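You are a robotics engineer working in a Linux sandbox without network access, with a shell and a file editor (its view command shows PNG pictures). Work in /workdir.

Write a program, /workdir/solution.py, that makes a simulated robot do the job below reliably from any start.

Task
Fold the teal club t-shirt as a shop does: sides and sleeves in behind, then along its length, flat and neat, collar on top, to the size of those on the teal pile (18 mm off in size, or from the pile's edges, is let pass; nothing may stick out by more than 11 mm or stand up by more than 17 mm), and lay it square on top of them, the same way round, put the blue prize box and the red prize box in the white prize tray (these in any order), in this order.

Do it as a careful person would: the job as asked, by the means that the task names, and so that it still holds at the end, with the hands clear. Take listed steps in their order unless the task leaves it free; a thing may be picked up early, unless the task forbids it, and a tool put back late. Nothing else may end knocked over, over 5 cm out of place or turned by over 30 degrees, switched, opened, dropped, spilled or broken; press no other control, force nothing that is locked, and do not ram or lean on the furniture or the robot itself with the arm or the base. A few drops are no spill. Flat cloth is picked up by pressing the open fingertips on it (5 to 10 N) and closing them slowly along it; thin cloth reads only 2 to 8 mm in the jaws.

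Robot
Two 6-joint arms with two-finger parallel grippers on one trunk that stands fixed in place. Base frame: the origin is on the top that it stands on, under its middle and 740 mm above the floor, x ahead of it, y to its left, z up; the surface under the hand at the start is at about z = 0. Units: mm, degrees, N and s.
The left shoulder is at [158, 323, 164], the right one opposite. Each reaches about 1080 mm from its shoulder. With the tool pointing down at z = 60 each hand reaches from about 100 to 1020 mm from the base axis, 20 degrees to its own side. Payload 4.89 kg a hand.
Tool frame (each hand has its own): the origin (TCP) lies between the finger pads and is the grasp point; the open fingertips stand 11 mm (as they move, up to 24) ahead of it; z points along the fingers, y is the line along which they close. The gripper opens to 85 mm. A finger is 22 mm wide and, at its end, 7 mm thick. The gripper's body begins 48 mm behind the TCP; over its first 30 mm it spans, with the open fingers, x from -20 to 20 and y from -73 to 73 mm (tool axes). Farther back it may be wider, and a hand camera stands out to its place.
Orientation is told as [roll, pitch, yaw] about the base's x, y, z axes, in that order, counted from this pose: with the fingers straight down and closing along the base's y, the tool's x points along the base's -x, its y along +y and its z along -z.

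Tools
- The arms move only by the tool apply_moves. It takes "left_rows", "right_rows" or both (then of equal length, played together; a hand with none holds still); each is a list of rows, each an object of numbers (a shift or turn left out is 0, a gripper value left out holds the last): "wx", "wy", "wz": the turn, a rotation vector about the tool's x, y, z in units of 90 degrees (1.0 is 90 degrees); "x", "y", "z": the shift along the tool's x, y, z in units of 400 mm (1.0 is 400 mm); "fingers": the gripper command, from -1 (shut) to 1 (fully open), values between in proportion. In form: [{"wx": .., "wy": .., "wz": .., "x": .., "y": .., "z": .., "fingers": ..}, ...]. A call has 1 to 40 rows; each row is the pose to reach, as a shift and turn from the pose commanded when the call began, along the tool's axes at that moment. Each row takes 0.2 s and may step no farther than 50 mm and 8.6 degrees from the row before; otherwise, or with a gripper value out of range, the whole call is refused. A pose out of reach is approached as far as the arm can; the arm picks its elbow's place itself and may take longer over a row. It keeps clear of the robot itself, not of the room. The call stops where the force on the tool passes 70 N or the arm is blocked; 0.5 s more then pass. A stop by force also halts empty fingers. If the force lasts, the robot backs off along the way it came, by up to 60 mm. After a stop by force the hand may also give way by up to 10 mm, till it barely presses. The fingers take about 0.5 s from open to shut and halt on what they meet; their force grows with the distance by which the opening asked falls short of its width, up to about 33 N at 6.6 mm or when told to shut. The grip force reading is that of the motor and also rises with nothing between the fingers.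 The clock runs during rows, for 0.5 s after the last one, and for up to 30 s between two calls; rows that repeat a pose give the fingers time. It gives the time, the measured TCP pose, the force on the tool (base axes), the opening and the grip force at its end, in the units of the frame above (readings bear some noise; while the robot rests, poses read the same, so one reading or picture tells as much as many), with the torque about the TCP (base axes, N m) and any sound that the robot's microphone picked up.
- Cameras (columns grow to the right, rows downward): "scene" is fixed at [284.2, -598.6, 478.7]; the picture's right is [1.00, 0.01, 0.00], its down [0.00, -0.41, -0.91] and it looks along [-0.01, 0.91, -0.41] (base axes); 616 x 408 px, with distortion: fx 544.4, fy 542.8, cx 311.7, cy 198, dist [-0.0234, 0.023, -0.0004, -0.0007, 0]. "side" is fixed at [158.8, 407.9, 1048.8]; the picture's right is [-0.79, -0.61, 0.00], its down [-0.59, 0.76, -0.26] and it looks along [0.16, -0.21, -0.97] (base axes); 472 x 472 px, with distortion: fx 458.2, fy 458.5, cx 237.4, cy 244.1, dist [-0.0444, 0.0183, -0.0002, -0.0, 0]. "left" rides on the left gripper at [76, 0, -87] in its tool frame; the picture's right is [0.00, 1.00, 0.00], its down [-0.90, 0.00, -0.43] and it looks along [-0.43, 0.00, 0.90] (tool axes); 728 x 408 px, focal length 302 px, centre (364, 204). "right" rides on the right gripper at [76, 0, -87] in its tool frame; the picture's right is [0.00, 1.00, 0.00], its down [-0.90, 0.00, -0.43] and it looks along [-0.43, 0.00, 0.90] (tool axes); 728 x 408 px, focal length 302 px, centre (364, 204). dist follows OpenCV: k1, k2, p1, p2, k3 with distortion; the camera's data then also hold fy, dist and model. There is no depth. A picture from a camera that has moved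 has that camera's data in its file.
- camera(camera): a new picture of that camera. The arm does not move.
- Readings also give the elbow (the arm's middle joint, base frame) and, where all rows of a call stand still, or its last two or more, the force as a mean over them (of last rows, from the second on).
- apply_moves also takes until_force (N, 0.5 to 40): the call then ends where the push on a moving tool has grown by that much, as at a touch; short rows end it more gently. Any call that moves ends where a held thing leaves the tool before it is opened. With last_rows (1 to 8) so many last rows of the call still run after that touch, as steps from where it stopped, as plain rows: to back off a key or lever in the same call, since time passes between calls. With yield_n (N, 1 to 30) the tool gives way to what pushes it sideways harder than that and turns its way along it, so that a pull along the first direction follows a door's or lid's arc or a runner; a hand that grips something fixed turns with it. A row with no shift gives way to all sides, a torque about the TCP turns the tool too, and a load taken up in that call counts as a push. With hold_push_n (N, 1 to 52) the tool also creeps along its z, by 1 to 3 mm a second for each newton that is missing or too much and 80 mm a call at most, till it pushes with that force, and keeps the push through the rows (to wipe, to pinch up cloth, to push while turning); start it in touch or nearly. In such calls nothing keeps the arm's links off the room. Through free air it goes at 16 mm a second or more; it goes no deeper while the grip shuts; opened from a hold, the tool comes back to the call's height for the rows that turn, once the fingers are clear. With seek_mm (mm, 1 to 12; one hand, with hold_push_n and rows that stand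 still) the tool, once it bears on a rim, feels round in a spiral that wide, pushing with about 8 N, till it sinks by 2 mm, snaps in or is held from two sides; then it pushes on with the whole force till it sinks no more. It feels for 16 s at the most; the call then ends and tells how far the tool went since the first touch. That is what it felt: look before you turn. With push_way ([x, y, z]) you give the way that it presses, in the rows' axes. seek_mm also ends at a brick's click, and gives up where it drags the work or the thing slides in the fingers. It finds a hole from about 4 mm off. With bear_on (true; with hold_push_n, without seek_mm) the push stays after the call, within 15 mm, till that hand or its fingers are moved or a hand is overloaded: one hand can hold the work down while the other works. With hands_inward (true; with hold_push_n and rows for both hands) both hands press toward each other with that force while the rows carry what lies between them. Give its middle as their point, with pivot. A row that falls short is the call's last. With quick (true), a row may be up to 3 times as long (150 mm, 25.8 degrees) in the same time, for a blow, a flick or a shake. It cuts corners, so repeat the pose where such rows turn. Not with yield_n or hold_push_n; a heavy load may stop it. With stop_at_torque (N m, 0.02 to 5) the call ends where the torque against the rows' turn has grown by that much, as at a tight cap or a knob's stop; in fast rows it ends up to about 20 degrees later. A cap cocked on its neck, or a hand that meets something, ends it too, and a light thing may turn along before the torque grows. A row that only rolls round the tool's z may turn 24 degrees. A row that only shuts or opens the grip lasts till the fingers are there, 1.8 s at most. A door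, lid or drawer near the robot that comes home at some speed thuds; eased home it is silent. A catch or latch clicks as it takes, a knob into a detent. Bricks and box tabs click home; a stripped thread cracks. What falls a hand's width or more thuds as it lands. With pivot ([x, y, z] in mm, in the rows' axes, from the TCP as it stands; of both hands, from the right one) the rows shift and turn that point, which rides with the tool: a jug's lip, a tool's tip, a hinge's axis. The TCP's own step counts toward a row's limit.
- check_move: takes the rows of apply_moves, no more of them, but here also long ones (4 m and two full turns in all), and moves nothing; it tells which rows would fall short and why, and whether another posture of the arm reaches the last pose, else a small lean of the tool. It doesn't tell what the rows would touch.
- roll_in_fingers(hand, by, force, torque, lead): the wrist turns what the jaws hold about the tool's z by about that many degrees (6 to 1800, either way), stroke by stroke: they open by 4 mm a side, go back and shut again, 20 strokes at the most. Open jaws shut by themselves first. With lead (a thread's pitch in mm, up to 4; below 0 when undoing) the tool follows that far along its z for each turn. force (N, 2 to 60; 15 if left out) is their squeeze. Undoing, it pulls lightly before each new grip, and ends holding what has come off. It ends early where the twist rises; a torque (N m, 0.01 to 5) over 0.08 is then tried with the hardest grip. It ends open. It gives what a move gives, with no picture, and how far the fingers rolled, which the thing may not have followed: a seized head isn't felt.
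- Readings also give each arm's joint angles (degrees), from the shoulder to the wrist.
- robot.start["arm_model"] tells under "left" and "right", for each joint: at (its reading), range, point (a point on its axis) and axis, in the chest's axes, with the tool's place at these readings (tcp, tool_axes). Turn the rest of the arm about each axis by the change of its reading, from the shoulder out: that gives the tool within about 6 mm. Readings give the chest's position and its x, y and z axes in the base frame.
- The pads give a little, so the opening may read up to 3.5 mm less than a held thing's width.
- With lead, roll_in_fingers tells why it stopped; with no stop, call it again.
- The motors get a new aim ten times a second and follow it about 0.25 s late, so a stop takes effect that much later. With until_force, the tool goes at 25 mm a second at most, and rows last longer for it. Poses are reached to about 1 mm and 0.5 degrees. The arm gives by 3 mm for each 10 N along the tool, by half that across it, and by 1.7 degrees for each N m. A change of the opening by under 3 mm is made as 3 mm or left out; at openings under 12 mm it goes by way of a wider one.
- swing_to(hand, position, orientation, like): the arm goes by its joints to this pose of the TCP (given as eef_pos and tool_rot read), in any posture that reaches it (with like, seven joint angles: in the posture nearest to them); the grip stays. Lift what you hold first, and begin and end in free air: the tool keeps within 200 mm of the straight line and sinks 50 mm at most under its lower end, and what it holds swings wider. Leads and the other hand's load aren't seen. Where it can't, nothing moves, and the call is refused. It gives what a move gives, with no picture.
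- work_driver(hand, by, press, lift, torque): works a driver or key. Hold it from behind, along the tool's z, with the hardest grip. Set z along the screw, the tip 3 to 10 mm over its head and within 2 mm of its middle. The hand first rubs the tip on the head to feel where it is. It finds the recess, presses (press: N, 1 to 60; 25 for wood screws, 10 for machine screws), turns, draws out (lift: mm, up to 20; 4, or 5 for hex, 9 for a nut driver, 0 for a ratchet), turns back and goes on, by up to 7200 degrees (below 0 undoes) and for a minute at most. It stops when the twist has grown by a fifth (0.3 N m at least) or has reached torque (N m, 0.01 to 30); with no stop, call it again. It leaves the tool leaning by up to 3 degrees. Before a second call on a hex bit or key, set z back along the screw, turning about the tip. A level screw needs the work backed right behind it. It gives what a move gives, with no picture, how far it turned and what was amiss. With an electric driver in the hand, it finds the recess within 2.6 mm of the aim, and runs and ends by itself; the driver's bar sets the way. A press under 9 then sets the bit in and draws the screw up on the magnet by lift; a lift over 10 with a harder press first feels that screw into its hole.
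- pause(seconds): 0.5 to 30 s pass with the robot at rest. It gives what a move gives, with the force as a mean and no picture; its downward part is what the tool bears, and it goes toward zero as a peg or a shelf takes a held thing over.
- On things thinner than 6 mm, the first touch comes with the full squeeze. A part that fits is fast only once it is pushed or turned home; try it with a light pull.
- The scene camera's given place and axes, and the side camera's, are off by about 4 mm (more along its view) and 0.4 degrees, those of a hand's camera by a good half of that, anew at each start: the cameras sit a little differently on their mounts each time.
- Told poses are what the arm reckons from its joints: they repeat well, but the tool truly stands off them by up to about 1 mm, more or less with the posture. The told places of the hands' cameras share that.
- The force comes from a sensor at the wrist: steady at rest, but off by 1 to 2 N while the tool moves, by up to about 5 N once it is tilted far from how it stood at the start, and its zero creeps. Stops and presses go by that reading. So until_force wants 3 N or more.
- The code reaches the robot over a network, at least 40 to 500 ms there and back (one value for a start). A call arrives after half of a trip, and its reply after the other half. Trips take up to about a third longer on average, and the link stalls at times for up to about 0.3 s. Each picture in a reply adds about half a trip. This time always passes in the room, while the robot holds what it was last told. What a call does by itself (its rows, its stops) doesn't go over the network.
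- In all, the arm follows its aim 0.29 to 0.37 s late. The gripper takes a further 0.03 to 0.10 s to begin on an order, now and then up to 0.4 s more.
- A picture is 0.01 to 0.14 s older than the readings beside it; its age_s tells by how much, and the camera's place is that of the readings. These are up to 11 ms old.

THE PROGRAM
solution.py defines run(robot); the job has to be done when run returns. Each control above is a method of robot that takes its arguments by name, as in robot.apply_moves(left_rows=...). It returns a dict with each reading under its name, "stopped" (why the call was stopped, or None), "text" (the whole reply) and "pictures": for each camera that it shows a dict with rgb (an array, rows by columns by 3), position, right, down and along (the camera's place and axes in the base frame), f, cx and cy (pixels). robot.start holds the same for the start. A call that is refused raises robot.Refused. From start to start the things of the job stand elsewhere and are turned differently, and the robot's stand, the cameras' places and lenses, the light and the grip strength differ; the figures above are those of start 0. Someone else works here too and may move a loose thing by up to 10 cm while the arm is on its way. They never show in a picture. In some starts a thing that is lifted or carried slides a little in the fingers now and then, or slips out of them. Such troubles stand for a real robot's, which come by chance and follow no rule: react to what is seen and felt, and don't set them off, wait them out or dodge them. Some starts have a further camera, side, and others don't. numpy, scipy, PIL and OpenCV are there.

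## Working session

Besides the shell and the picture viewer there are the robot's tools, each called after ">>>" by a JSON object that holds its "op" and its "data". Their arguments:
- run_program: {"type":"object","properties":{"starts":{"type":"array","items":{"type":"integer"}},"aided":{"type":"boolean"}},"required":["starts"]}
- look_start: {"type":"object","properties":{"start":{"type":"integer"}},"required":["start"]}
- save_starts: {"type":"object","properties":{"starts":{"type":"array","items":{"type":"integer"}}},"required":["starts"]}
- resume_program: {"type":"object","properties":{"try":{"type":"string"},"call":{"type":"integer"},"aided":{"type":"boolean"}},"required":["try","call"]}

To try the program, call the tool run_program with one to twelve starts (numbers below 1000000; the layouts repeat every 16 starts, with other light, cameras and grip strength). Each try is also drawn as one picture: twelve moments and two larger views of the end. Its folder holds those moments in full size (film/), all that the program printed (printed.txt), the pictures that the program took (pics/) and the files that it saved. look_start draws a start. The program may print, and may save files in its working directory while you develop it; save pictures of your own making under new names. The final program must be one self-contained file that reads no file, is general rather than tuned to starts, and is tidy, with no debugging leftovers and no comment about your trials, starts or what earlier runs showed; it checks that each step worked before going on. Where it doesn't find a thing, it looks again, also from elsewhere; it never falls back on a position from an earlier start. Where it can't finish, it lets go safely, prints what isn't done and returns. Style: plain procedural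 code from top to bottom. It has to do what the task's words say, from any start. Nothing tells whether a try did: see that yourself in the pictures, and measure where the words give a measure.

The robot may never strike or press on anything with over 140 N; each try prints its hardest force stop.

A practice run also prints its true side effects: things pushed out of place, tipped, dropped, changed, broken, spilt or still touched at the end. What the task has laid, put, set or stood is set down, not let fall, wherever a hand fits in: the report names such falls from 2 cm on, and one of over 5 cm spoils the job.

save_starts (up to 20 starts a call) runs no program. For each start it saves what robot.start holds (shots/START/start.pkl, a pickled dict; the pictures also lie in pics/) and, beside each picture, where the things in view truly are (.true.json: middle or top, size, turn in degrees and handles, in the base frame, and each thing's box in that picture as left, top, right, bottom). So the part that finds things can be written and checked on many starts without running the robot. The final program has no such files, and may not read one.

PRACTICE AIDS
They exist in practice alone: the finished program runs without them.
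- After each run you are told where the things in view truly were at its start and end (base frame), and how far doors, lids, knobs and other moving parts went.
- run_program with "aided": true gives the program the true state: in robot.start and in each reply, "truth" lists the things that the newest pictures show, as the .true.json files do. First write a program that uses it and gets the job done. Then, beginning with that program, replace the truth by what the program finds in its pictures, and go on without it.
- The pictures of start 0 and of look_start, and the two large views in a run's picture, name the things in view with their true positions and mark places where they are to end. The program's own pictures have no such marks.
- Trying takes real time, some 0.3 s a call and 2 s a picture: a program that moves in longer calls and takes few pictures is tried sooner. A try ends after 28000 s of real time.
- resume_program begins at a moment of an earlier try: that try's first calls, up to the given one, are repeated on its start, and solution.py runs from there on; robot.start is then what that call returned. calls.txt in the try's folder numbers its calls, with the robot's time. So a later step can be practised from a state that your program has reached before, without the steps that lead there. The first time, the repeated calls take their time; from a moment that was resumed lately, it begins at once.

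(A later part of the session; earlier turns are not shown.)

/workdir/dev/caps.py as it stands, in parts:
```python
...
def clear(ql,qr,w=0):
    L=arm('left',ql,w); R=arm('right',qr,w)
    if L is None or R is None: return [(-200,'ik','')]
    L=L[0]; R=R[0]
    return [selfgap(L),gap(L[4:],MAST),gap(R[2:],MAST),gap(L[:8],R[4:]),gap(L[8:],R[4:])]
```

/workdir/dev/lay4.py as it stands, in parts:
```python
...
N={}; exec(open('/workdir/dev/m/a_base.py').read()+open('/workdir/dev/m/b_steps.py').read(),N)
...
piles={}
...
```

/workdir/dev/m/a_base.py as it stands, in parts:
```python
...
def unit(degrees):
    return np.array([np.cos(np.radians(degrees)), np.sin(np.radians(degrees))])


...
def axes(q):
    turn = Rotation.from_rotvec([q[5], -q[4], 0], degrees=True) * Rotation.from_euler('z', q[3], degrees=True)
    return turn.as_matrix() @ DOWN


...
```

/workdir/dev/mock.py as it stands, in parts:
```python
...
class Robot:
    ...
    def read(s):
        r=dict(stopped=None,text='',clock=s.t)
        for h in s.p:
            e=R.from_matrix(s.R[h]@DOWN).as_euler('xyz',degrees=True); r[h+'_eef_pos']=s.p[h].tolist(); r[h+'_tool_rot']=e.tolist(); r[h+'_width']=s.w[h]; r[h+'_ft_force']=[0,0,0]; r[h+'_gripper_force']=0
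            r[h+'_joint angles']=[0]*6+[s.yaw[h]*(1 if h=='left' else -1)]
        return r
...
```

View /workdir/v/t.png

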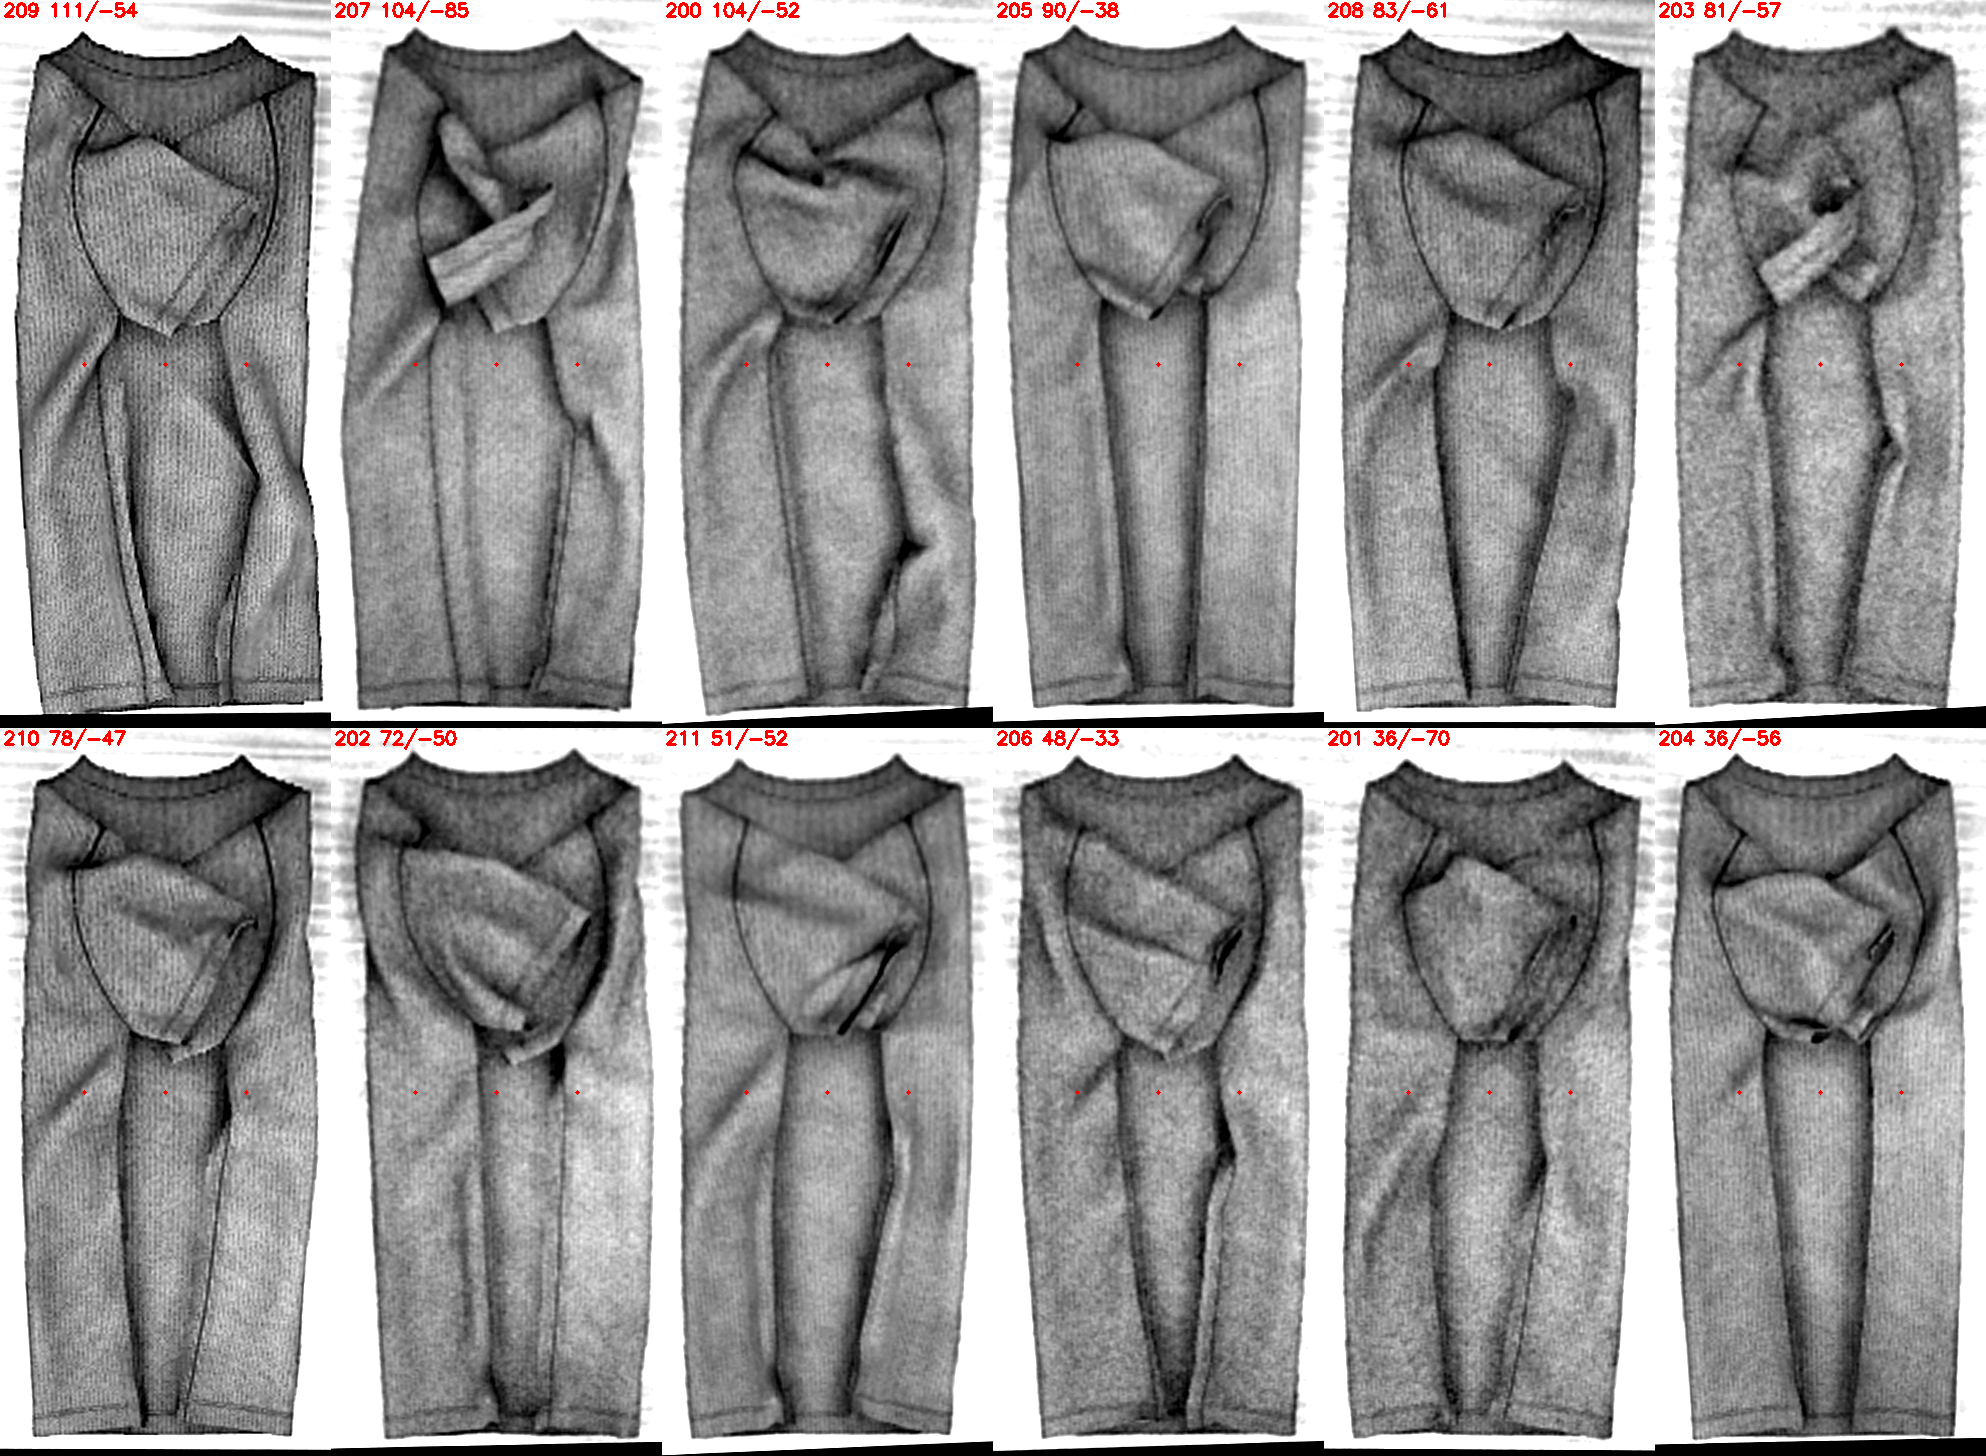

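```bash
cd /workdir; grep -n "LEAD\|HEM_WIDTH, \|^ROLL" dev/m/b_steps_0*.txt | cut -c1-200; grep -h VARIANT runs/03[2-5]*/log.txt | cut -c1-150; cat dev/m/x2.py dev/m/x3.py; python3 dev/strips.py 035
```

```text
dev/m/b_steps_020.txt:63:ROLL = 17                     # cloth that a side fold takes up in its bend
dev/m/b_steps_031.txt:67:ROLL = 17                     # cloth that a side fold takes up in its bend
dev/m/b_steps_033.txt:69:HEM_WIDTH, CHEST_WIDTH = 194, 208         # of the shirt with its sides folded in
dev/m/b_steps_033.txt:70:ROLL = 17                                 # cloth that a side fold takes up in its bend
dev/m/b_steps_033.txt:72:SLEEVE_LEADS = ((10, 0, 12), (-8, 14, 16))    # first and second sleeve: a and b beyond the mirror image, and z
dev/m/b_steps_033.txt:155:    ahead, across, z = SLEEVE_LEADS[side != FIRST_SIDE]
dev/m/b_steps_033.txt:196:        for a, width, places in ((50, HEM_WIDTH, (15, 40)), (340, CHEST_WIDTH, (300, 340, 380))):
dev/m/b_steps_035plus.txt:70:HEM_WIDTH, CHEST_WIDTH = 186, 202         # of the shirt with its sides folded in
dev/m/b_steps_035plus.txt:71:ROLL = 17                                 # cloth that a side fold takes up in its bend
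dev/m/b_steps_035plus.txt:72:SLEEVE_LEADS = {-1: (-5, 2, 12), 1: (-4, 14, 16)}     # a and b beyond a cuff's mirror image, and z
dev/m/b_steps_035plus.txt:162:    ahead, across, z = SLEEVE_LEADS[side]
dev/m/b_steps_035plus.txt:214:        for a, width, places in ((50, HEM_WIDTH, (15, 40)), (340, CHEST_WIDTH, (300, 340, 380))):
VARIANT {1: (10, 0, 12), -1: (-10, 14, 16)}
VARIANT {1: (10, 0, 12), -1: (0, 20, 16)}
VARIANT {1: (10, 0, 12), -1: (-10, 14, 16)}
VARIANT {1: (10, 0, 12), -1: (0, 20, 16)}
VARIANT {1: (10, 0, 12), -1: (-10, 14, 16)}
VARIANT {1: (10, 0, 12), -1: (0, 20, 16)}
VARIANT {1: (10, 0, 12), -1: (-10, 14, 16)}
VARIANT {1: (10, 0, 12), -1: (0, 20, 16)}
VARIANT {1: (10, 0, 12), -1: (-10, 14, 16)}
VARIANT {1: (10, 0, 12), -1: (0, 20, 16)}
VARIANT {1: (10, 0, 12), -1: (-10, 14, 16)}
VARIANT {1: (10, 0, 12), -1: (0, 20, 16)}
VARIANT 1.4 [[5, 3], [18, -3]] ((40, 55, 20), (100, 110, 40), (200, 120, 45), (300, 100, 32), (415, 35, 20))
VARIANT 2.7 [[5, 3], [18, -3]] ((40, 55, 20), (100, 110, 40), (200, 120, 45), (300, 100, 32), (415, 35, 20))
VARIANT 1.4 [[10, 6], [18, -5]] ((40, 55, 20), (100, 110, 40), (200, 120, 45), (300, 100, 32), (415, 35, 20))
VARIANT 2.7 [[10, 6], [18, -5]] ((40, 55, 20), (100, 110, 40), (200, 120, 45), (300, 100, 32), (415, 35, 20))
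VARIANT 1.4 [[5, 3], [18, -3]] ((40, 55, 20), (100, 100, 40), (200, 105, 45), (300, 85, 32), (403, 35, 20))
VARIANT 2.7 [[5, 3], [18, -3]] ((40, 55, 20), (100, 100, 40), (200, 105, 45), (300, 85, 32), (403, 35, 20))
VARIANT 1.4 [[10, 6], [18, -5]] ((40, 55, 20), (100, 100, 40), (200, 105, 45), (300, 85, 32), (403, 35, 20))
VARIANT 2.7 [[10, 6], [18, -5]] ((40, 55, 20), (100, 100, 40), (200, 105, 45), (300, 85, 32), (403, 35, 20))
VARIANT 1.4 [[5, 3], [18, -3]] ((40, 55, 20), (100, 110, 40), (200, 120, 45), (300, 100, 32), (415, 35, 20))
VARIANT 2.7 [[5, 3], [18, -3]] ((40, 55, 20), (100, 110, 40), (200, 120, 45), (300, 100, 32), (415, 35, 20))
VARIANT 1.4 [[10, 6], [18, -5]] ((40, 55, 20), (100, 110, 40), (200, 120, 45), (300, 100, 32), (415, 35, 20))
VARIANT 2.7 [[10, 6], [18, -5]] ((40, 55, 20), (100, 110, 40), (200, 120, 45), (300, 100, 32), (415, 35, 20))
VARIANT {-1: (-5, 2, 12), 1: (-4, 14, 16)}
VARIANT {-1: (-5, 2, 12), 1: (-10, 14, 16)}
VARIANT {-1: (-5, 2, 12), 1: (-4, 14, 16)}
VARIANT {-1: (-5, 2, 12), 1: (-10, 14, 16)}
VARIANT {-1: (-5, 2, 12), 1: (-4, 14, 16)}
VARIANT {-1: (-5, 2, 12), 1: (-10, 14, 16)}
VARIANT {-1: (-5, 2, 12), 1: (-4, 14, 16)}
VARIANT {-1: (-5, 2, 12), 1: (-10, 14, 16)}
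VARIANT {-1: (-5, 2, 12), 1: (-4, 14, 16)}
VARIANT {-1: (-5, 2, 12), 1: (-10, 14, 16)}
VARIANT {-1: (-5, 2, 12), 1: (-4, 14, 16)}
VARIANT {-1: (-5, 2, 12), 1: (-10, 14, 16)}
_pinch = pinch
def pinch(q, width):
    move(LEFT, [shifted(q, z=50)], width); snap('left', 'hover%03d' % D['n'])
    ok = _pinch(q, width); log('PINCH', width, ok, opening(LEFT), state['reading']['left_gripper_force']); return ok
def base(name, *more): log(name, D['n'], {k: v.tolist() for k, v in state['mount'].items()}, state['frame'].tolist(), state['shirt'].tolist(), [np.asarray(m).tolist() for m in more])
def run(robot):
    state.update(robot=robot, reading=robot.start, mount={'left': np.zeros(2), 'right': np.zeros(2)})
    k = [0, 2, 3, 5, 7, 10, 11, 12].index(startno() % 16)
    big = [(29, 20), (36, 22), (42, 26)]
    P.update([dict(),
              dict(seam_wipe=(28, 8), seam_a=40, hem=big),
              dict(seam_tilt=30, seam_a=30, hem_end=505),
              dict(seam=big, seam_wipe=(30, 9), hem=big, hem_end=505),
              dict(seam_wipe=(15, 15), seam_more=8, hem_wipe=(15, 12)),
              dict(order='sleeve', seam_a=50, seam_wipe=(15, 10)),
              dict(order='sleeve', seam_a=30, seam_tilt=30, hem_end=505, hem=big),
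              dict(order='sleeve', d=20, al=0.85, seam_a=50, seam_wipe=(20, 8), hem_end=475)][k])
    log(P)
    try:
        move(LEFT, [LEFT_ASIDE], OPEN)
        calibrate_right_camera(); log('MOUNT', state['mount'])
        pile, length, width = find_pile()
        T = max((o for o in D['truth'] if o['name'].startswith('folded')), key=lambda o: o['centre'][2])
        log('PILE', T, local(pile[:2], np.r_[T['centre'][:2], T['yaw']+90]).round(1), round(pile[2]-T['yaw']-90, 1), length, width)
        move(RIGHT, [RIGHT_ASIDE])
        move(LEFT, [at((330, 760), 330)])
        find_shirt(); log('MOUNT', state['mount'], 'FRAME', state['frame'], profile(state['outline'], state['frame']))
        fold_sides(210); base('BASE1', pile)
        fold_in_half()
        frame, length, width = find_packet(world(state['frame'], 360, 0), state['frame'][2]); log('PACKET', frame, length, width); base('BASE2', pile, frame)
        slide_packet(frame, 138)
        frame, length, width = find_packet(MEETING, 126); log('PACKET', frame, length, width); base('BASE3', pile, frame)
        log('SCOOP', scoop(frame), opening(BOTH))
        lay_on_pile(frame, pile); snap('scene', 'k9')
        look_from((130, 190), tilt=25); snap('right', 'end'); log('END', truth())
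        look_from((330, 190), 0, 55); snap('right', 'e1')
    except RuntimeError as e:
        log('FAIL', e); print('FAIL', e); return
    try:
        put_boxes_in_tray()
    except RuntimeError as e:
        log('FAIL', e); print('FAIL', e)
def top(tag):
    snap('right', 'pat'); t = truth(); log('TOP', tag, t and (t['top_z'], t['centre']))
def after_lay(ways, pile):
    top('released')
    v = unit(pile[2]+90); spread = ways[-1].copy(); spread[0, :2] += 24*v; spread[1, :2] -= 24*v; spread[:, :2] -= 18*unit(pile[2])
    here = pose(BOTH)
    if P['ears'] and reachable(BOTH, [shifted(spread, z=45), spread]):
        move(BOTH, [shifted(spread, z=45)], 0)
        try_move(BOTH, [shifted(spread, z=2)], 0, step=15); log('EARS', state['reading']['left_ft_force'], state['reading']['right_ft_force'])
        try_move(BOTH, [shifted(spread, z=-6)], 0, step=4, rest=2); log('EARS', state['reading']['left_ft_force'], state['reading']['right_ft_force'])
        move(BOTH, [shifted(spread, z=45), here], 0); top('ears')
def views(pile, tag):
    look_from((130, 190), tilt=25); snap('right', 'end'+tag); log('END'+tag, truth())
    look_from((330, 190), 0, 55); snap('right', 'e1'+tag)
    for name, xy, yaw in (('e2', world(pile, 420, 0), 178), ('e3', (250, -90), 125)):
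        q = at(xy, 120, yaw, 48*unit(yaw)); q[:3] -= axes(q) @ CAMERA
        if try_move(RIGHT, [at(q[:2]+(40, 0), 260, yaw), shifted(q, z=100), q], OPEN, rest=2): snap('right', name+tag)
        try_move(RIGHT, [shifted(pose(RIGHT)[0], z=130)])
    move(RIGHT, [at((300, 100), 280)])
def run(robot):
    state.update(robot=robot, reading=robot.start, mount={'left': np.zeros(2), 'right': np.zeros(2)})
    k = startno() % 16
    A, B, C = dict(seam_wipe=(15, 15), seam_a=14), dict(seam_tilt=30, seam_a=30), dict(seam_wipe=(15, 15), seam_a=30)
    P.update([A, B, C][k % 3]); P.update(shift=(0, 25, 45, 25)[k//3 % 4], widths=((194, 204), (180, 200))[k % 2], ears=True, slide=(3, 5)[k % 4 == 3])
    log(P)
    try:
        move(LEFT, [LEFT_ASIDE], OPEN)
        calibrate_right_camera(); log('MOUNT', state['mount'])
        pile, length, width = find_pile()
        T = max((o for o in D['truth'] if o['name'].startswith('folded')), key=lambda o: o['centre'][2])
        log('PILE', T, local(pile[:2], np.r_[T['centre'][:2], T['yaw']+90]).round(1), round(pile[2]-T['yaw']-90, 1), length, width)
        move(RIGHT, [RIGHT_ASIDE])
        move(LEFT, [at((330, 760), 330)])
        find_shirt(); log('MOUNT', state['mount'], 'FRAME', state['frame'], profile(state['outline'], state['frame']))
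        fold_sides(); base('BASE1', pile); log('STRIP', profile(state['outline'], state['frame']))
        fold_in_half()
        frame, length, width = find_packet(world(state['frame'], 360, 0), state['frame'][2]); log('PACKET', frame, length, width); base('BASE2', pile, frame)
        slide_packet(frame, 138)
        frame, length, width = find_packet(MEETING, 126); log('PACKET', frame, length, width); base('BASE3', pile, frame)
        log('SCOOP', scoop(frame), opening(BOTH))
        lay_on_pile(frame, pile); base('BASE4', pile)
        views(pile, '')
        for a, b in ((165, -75), (165, 75), (165, 0), (85, -75), (85, 70), (85, 0)):
            q = at(world(pile, a, b), 80, pile[2]+90*(b != 0), (-12*(a < 100), 0))
            if reachable(RIGHT, [shifted(q, z=60), shifted(q, z=-20)]):
                move(RIGHT, [shifted(q, z=60), q], 60); send(RIGHT, [(q, 60)]*7, hold_push_n=8); z = pose(RIGHT)[0, 2]
                move(RIGHT, [shifted(q, z=60)]); top((a, b, z))
        move(RIGHT, [at((250, 150), 250)]); views(pile, 'p')
    except RuntimeError as e:
        log('FAIL', e); print('FAIL', e); return
    try:
        put_boxes_in_tray()
    except RuntimeError as e:
        log('FAIL', e); print('FAIL', e)
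```

View /workdir/v/t.png

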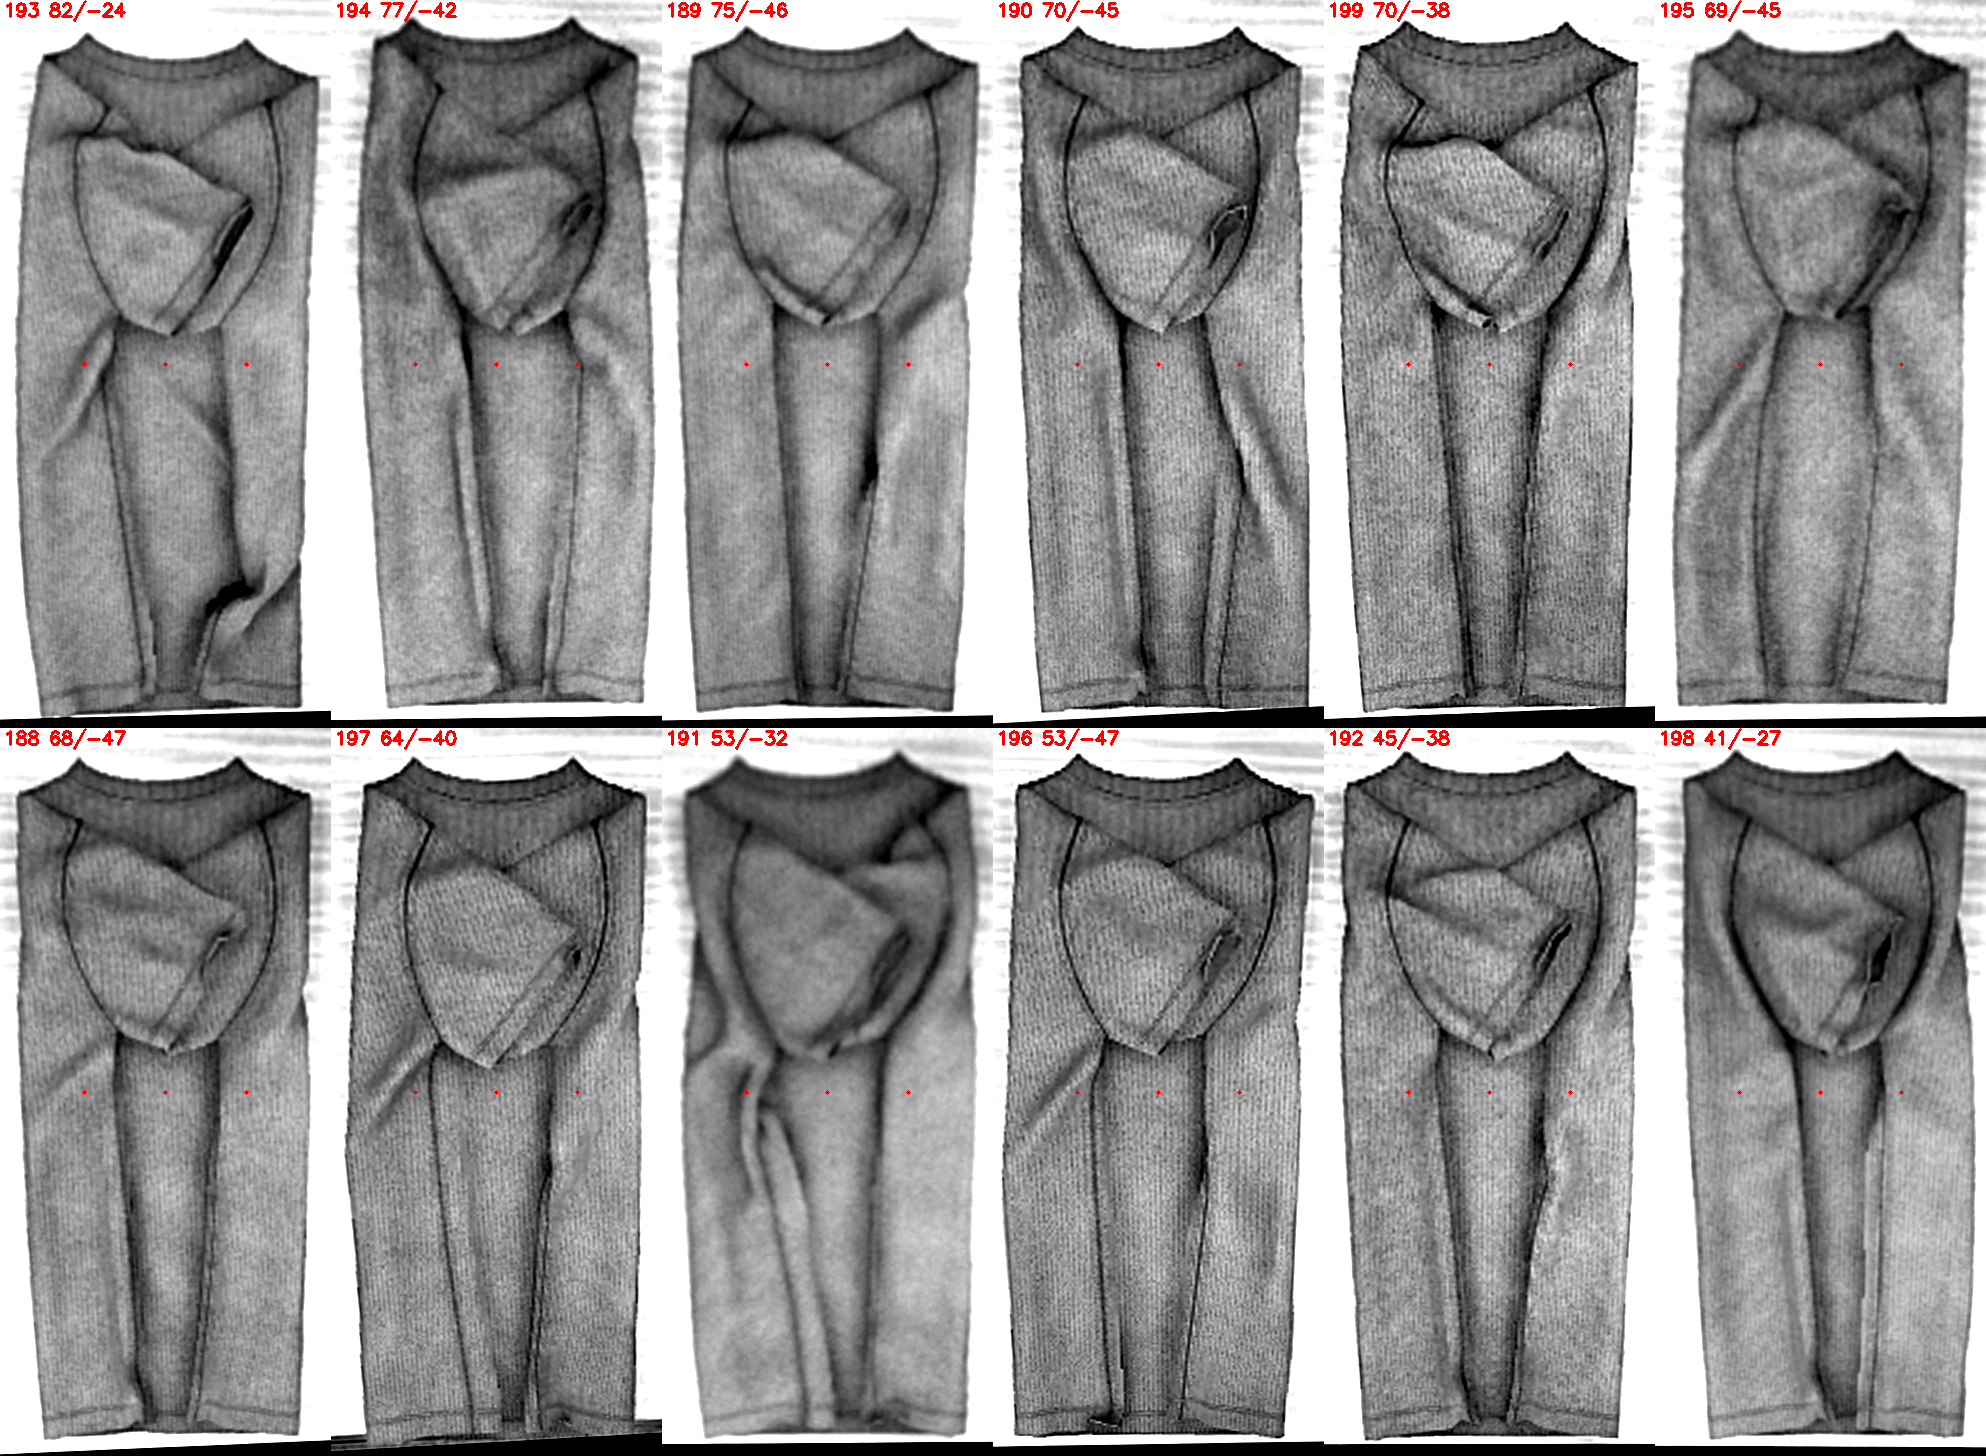

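```bash
cd /workdir; grep -n "FIRST_SIDE" dev/m/b_steps_033.txt | head -3; python3 dev/strips.py 033
```

```text
71:FIRST_SIDE = -1                           # 1 is the left side, -1 the right
155:    ahead, across, z = SLEEVE_LEADS[side != FIRST_SIDE]
195:    for side in (FIRST_SIDE, -FIRST_SIDE):
```

View /workdir/v/t.png

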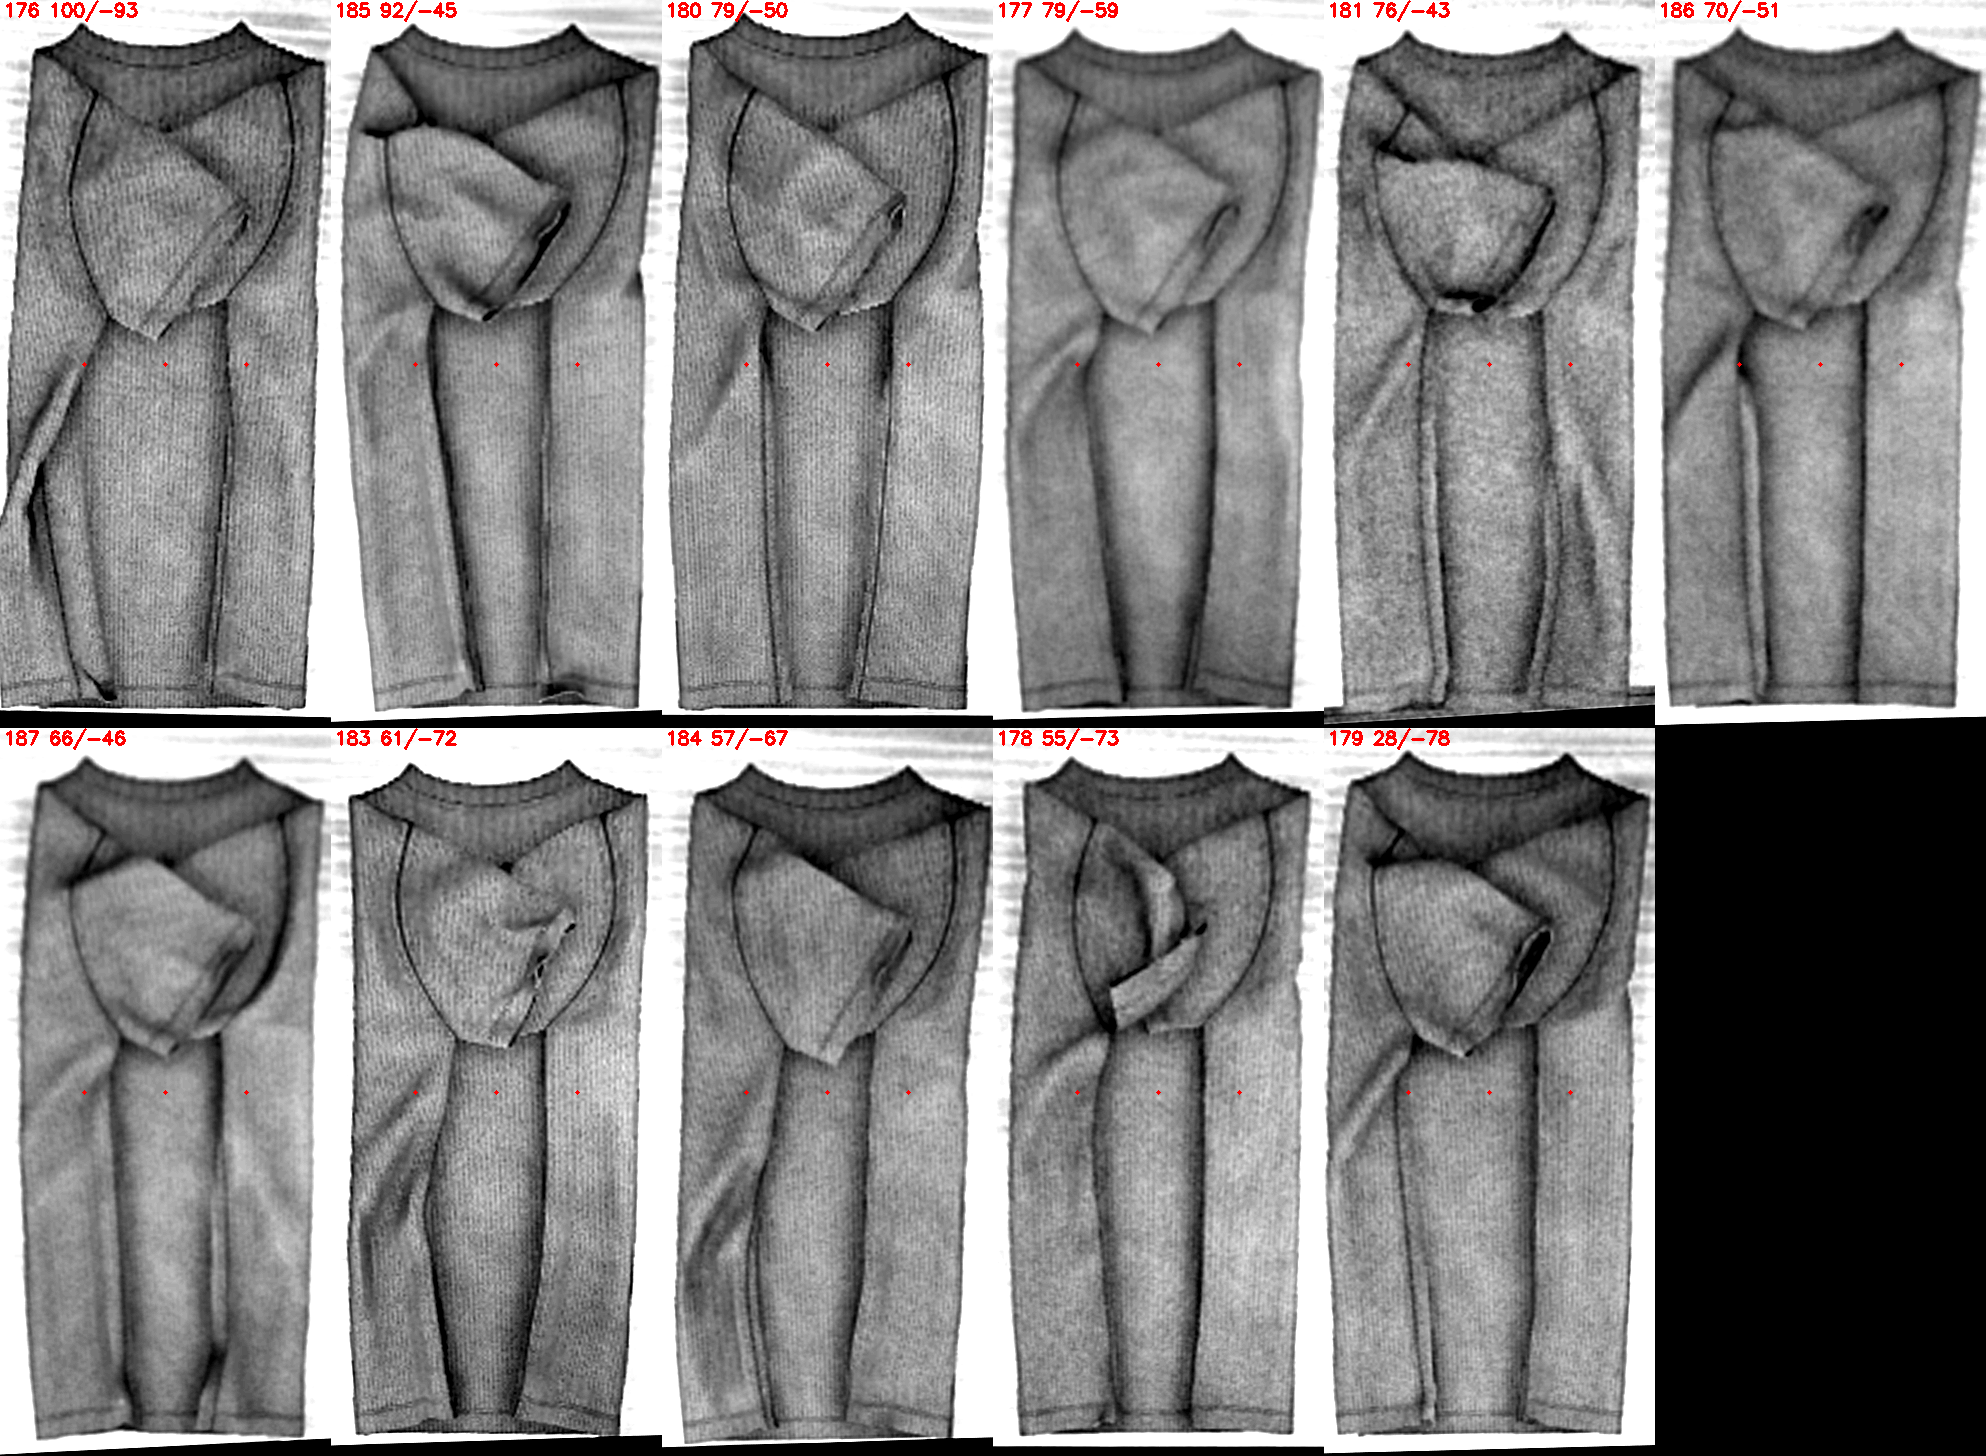

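```bash
cd /workdir; cat dev/kin.py; cat dev/lay4.py
```

```text
import numpy as np, pickle
from scipy.spatial.transform import Rotation as Rot
from scipy.optimize import least_squares
st=pickle.load(open('/workdir/shots/0/start.pkl','rb')); M=st['arm_model']; CH=np.array([0,0,164.])
def fk(h,q,pts=False):
    m=M[h]; R=np.eye(3); t=np.zeros(3); out=[]
    for i in range(7):
        a=np.array(m['axis'][i],float); p=np.array(m['point'][i],float)
        out.append(R@p+t+CH)
        if np.linalg.norm(a)<0.5: continue
        Ri=Rot.from_rotvec(a/np.linalg.norm(a)*np.radians(q[i]-m['at'][i])).as_matrix()
        t=t+R@(p-Ri@p); R=R@Ri
    P=R@np.array(m['tcp'])+t+CH; A=R@np.array(m['tool_axes']).T
    return (P,A,out) if pts else (P,A)
def ik(h,p,R,q0=None):
    m=M[h]; q0=np.array(m['at'] if q0 is None else q0,float); idx=[0,1,3,4,5,6]
    def f(x):
        q=q0.copy(); q[idx]=x; P,A=fk(h,q)
        return np.r_[P-p, 300*Rot.from_matrix(A@R.T).as_rotvec()]
    s=least_squares(f,q0[idx]); q=q0.copy(); q[idx]=s.x
    ok=all(m['range'][i][0]<=q[i]<=m['range'][i][1] for i in idx) and s.cost<1
    return q,ok
import glob,pickle,re,json
N={}; exec(open('/workdir/dev/m/a_base.py').read()+open('/workdir/dev/m/b_steps.py').read(),N)
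exec(open('/workdir/dev/caps.py').read())
piles={}
for d in sorted(glob.glob('/workdir/shots/*'),key=lambda s:int(s.split('/')[-1])):
    for f in glob.glob(d+'/**/*.true.json',recursive=True):
        J=json.load(open(f)); J=J if isinstance(J,list) else J.get('things') or J.get('truth') or list(J.values())[0]
        T=[o for o in J if isinstance(o,dict) and o['name'].startswith('folded') and o['centre'][2]>20]
        if T: piles[int(d.split('/')[-1])]=(T[0]['centre'][0],T[0]['centre'][1],T[0]['yaw']+90)
for k,(x,y,t) in piles.items():
    pile=np.r_[np.array([x,y])-116*unit(t),t]; Q=[N['over_pile'](pile,r) for r in N['LAYING'][2:]]
    print(k,(x,y,t),['%.0f%s/%s'%min(clear(*q)) for q in Q],'r',[round(np.linalg.norm((q[0,:3]-242*axes(q[0])[:,2])[:2]-(60,420))) for q in Q])
```

```bash
cd /workdir; cat dev/caps.py; cat > dev/lay5.py <<'E'
exec(open('/workdir/dev/lay4.py').read().split('for k,(x,y,t)')[0])
import sys
for extra in (0,6,12):
  print('extra',extra)
  for k in (0,3,7,10,12):
    x,y,t=piles[k]; pile=np.r_[np.array([x,y])-116*unit(t),t]; L=N['LAYING'].copy(); L[:,3]-=extra; L[:,5]+=extra
    Q=[N['over_pile'](pile,r) for r in L[:6]]
    print(k,(x,y,t),['%.0f%s/%s'%min(clear(*q)) for q in Q],'r',[round(np.linalg.norm((q[0,:3]-242*axes(q[0])[:,2])[:2]-(60,420))) for q in Q])
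E
python3 dev/lay5.py
```

```text
exec(open('/workdir/dev/lib.py').read())
Z=np.array([0,0,1.0])
def seg(a,b,r,name,step=20):
    n=max(2,int(np.linalg.norm(b-a)/step)+2); return (name,np.linspace(a,b,n),r)
def arm(h,q,w=0,flip=1):
    s=1 if h=='left' else -1; B=np.array([60,420.*s,0]); A=axes(q); p=q[:3]; z=A[:,2]; W=p-242*z
    d=W[:2]-B[:2]; r=np.linalg.norm(d)
    if r<140: return None
    hd=np.arctan2(d[1],d[0])+s*np.arcsin(134/r); e=np.array([np.cos(hd),np.sin(hd),0]); l=s*np.array([e[1],-e[0],0])
    n=np.cross(l,z)*s*flip; n/=np.linalg.norm(n)
    W2=W-100*n; Sh=B+[0,0,164]; al=(W2-Sh)@e; ht=(W2-Sh)[2]; D=np.hypot(al,ht)
    if D>812 or D<120: return None
    a=np.arctan2(ht,al)+np.arccos((425**2+D*D-392**2)/(2*425*D)); E=Sh+425*(np.cos(a)*e+np.sin(a)*Z); W1=W2-134*l
    parts=[seg(B+[0,0,20],B+[0,0,175],62,'base'),seg(Sh,Sh+150*l,62,'sh'),seg(Sh+138*l,E+138*l,52,'up'),seg(E+150*l,E,60,'el'),seg(E+7*l,W1+7*l,42,'fore'),
           seg(W1-10*l,W2+10*l,43,'w1'),seg(W2-10*n,W,43,'w2'),seg(W-12*z,p-140*z,43,'w3'),
           seg(p-140*z,p-85*z,39,'grip'),seg(p-55*z-(22+w*0.36)*A[:,1],p-55*z+(22+w*0.36)*A[:,1],21,'kn'),
           seg(p-40*z-(w/2+6)*A[:,1],p+12*z-(w/2+2)*A[:,1],12,'f1'),seg(p-40*z+(w/2+6)*A[:,1],p+12*z+(w/2+2)*A[:,1],12,'f2'),
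           seg(p-125*z+30*A[:,0],p-100*z+82*A[:,0],22,'cam')]
    return parts,np.degrees(hd),D
MAST=[seg(np.array([-5,0,100.]),np.array([-170,0,800.]),21,'mast'),seg(np.array([-100,0,98.]),np.array([50,0,98.]),26,'brk'),seg(np.array([0,0,0.]),np.array([0,0,40.]),48,'mb')]
from scipy.spatial.distance import cdist
def gap(P,Q): return min((cdist(a[1],b[1]).min()-a[2]-b[2],a[0],b[0]) for a in P for b in Q)
def selfgap(P): return min(gap(P[5:],P[:3]),gap(P[8:],P[4:5]),gap(P[4:5],P[:1]))
def tipq(xy,z,yaw,tx,ty):
    q=np.array([xy[0],xy[1],z,yaw,tx,ty],float); q[:3]-=24*axes(q)[:,2]; return q
def clear(ql,qr,w=0):
    L=arm('left',ql,w); R=arm('right',qr,w)
    if L is None or R is None: return [(-200,'ik','')]
    L=L[0]; R=R[0]
    return [selfgap(L),gap(L[4:],MAST),gap(R[2:],MAST),gap(L[:8],R[4:]),gap(L[8:],R[4:])]
extra 0
0 (84.0, 201.0, -3.0) ['47w3/w3', '47w3/w3', '47w3/w3', '41w3/w3', '38w3/w3', '35w3/w3'] r [303, 286, 257, 222, 205, 202]Traceback (most recent call last):
  File "/workdir/dev/lay5.py", line 6, in <module>
    x,y,t=piles[k]; pile=np.r_[np.array([x,y])-116*unit(t),t]; L=N['LAYING'].copy(); L[:,3]-=extra; L[:,5]+=extra
          ~~~~~^^^
KeyError: 3
```

```bash
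cd /workdir; sed -i 's/for k in (0,3,7,10,12):/for k in list(piles)[:16:3]+[7]*(7 in piles):/' dev/lay5.py; sed -i 's/^import sys/piles={0:(84,201,-3),3:(89,215,0),7:(32,177,3),10:(82,217,5),12:(82,218,2),1:(87,190,3)}/; s/list(piles)\[:16:3\]+\[7\]\*(7 in piles)/piles/' dev/lay5.py; python3 dev/lay5.py
```

```text
extra 0
0 (84, 201, -3) ['47w3/w3', '47w3/w3', '47w3/w3', '41w3/w3', '38w3/w3', '35w3/w3'] r [303, 286, 257, 222, 205, 202]
3 (89, 215, 0) ['47w3/w3', '47w3/w3', '47w3/w3', '41w3/w3', '39w3/w3', '37w3/w3'] r [292, 275, 244, 208, 190, 194]
7 (32, 177, 3) ['47w3/w3', '47w3/w3', '47w3/w3', '41w3/w3', '40w3/w3', '39w3/w3'] r [255, 242, 220, 200, 196, 188]
10 (82, 217, 5) ['47w3/w3', '47w3/w3', '47w3/w3', '41w3/w3', '40w3/w3', '40w3/w3'] r [271, 254, 224, 189, 175, 182]
12 (82, 218, 2) ['47w3/w3', '47w3/w3', '47w3/w3', '41w3/w3', '39w3/w3', '38w3/w3'] r [279, 262, 232, 196, 180, 187]
1 (87, 190, 3) ['47w3/w3', '47w3/w3', '47w3/w3', '41w3/w3', '40w3/w3', '39w3/w3'] r [294, 278, 250, 218, 202, 196]
extra 6
0 (84, 201, -3) ['72grip/grip', '72grip/grip', '72grip/grip', '68grip/grip', '66grip/grip', '53kn/sh'] r [289, 272, 240, 201, 179, 175]
3 (89, 215, 0) ['72grip/grip', '72grip/grip', '72grip/grip', '68grip/grip', '62kn/sh', '40kn/sh'] r [281, 262, 229, 188, 164, 167]
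7 (32, 177, 3) ['72grip/grip', '72grip/grip', '72grip/grip', '68grip/grip', '67grip/grip', '27cam/sh'] r [239, 224, 199, 175, 168, 162]
10 (82, 217, 5) ['72grip/grip', '72grip/grip', '72grip/grip', '68f1/sh', '36f1/sh', '26kn/sh'] r [261, 242, 210, 170, 149, 155]
12 (82, 218, 2) ['72grip/grip', '72grip/grip', '72grip/grip', '68grip/grip', '47f1/sh', '31kn/sh'] r [268, 250, 217, 176, 154, 159]
1 (87, 190, 3) ['72grip/grip', '72grip/grip', '72grip/grip', '68grip/grip', '67grip/grip', '45cam/sh'] r [281, 264, 233, 197, 176, 168]
extra 12
0 (84, 201, -3) ['94grip/grip', '94grip/grip', '94grip/grip', '87f1/sh', '47f1/sh', '20kn/sh'] r [278, 259, 226, 183, 154, 147]
3 (89, 215, 0) ['94grip/grip', '94grip/grip', '94grip/grip', '66f1/sh', '10f1/sh', '-200ik/'] r [271, 252, 217, 172, 140, 139]
7 (32, 177, 3) ['94grip/grip', '94grip/grip', '91f1/sh', '45f1/sh', '24f1/sh', '-200ik/'] r [225, 209, 181, 151, 141, 137]
10 (82, 217, 5) ['94grip/grip', '94grip/grip', '94grip/grip', '35f1/sh', '-200ik/', '-200ik/'] r [253, 234, 199, 154, 124, 127]
12 (82, 218, 2) ['94grip/grip', '94grip/grip', '94grip/grip', '46f1/sh', '-200ik/', '-200ik/'] r [260, 240, 205, 160, 130, 132]
1 (87, 190, 3) ['94grip/grip', '94grip/grip', '94grip/grip', '80f1/sh', '42f1/sh', '9kn/sh'] r [270, 252, 219, 178, 151, 141]
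```

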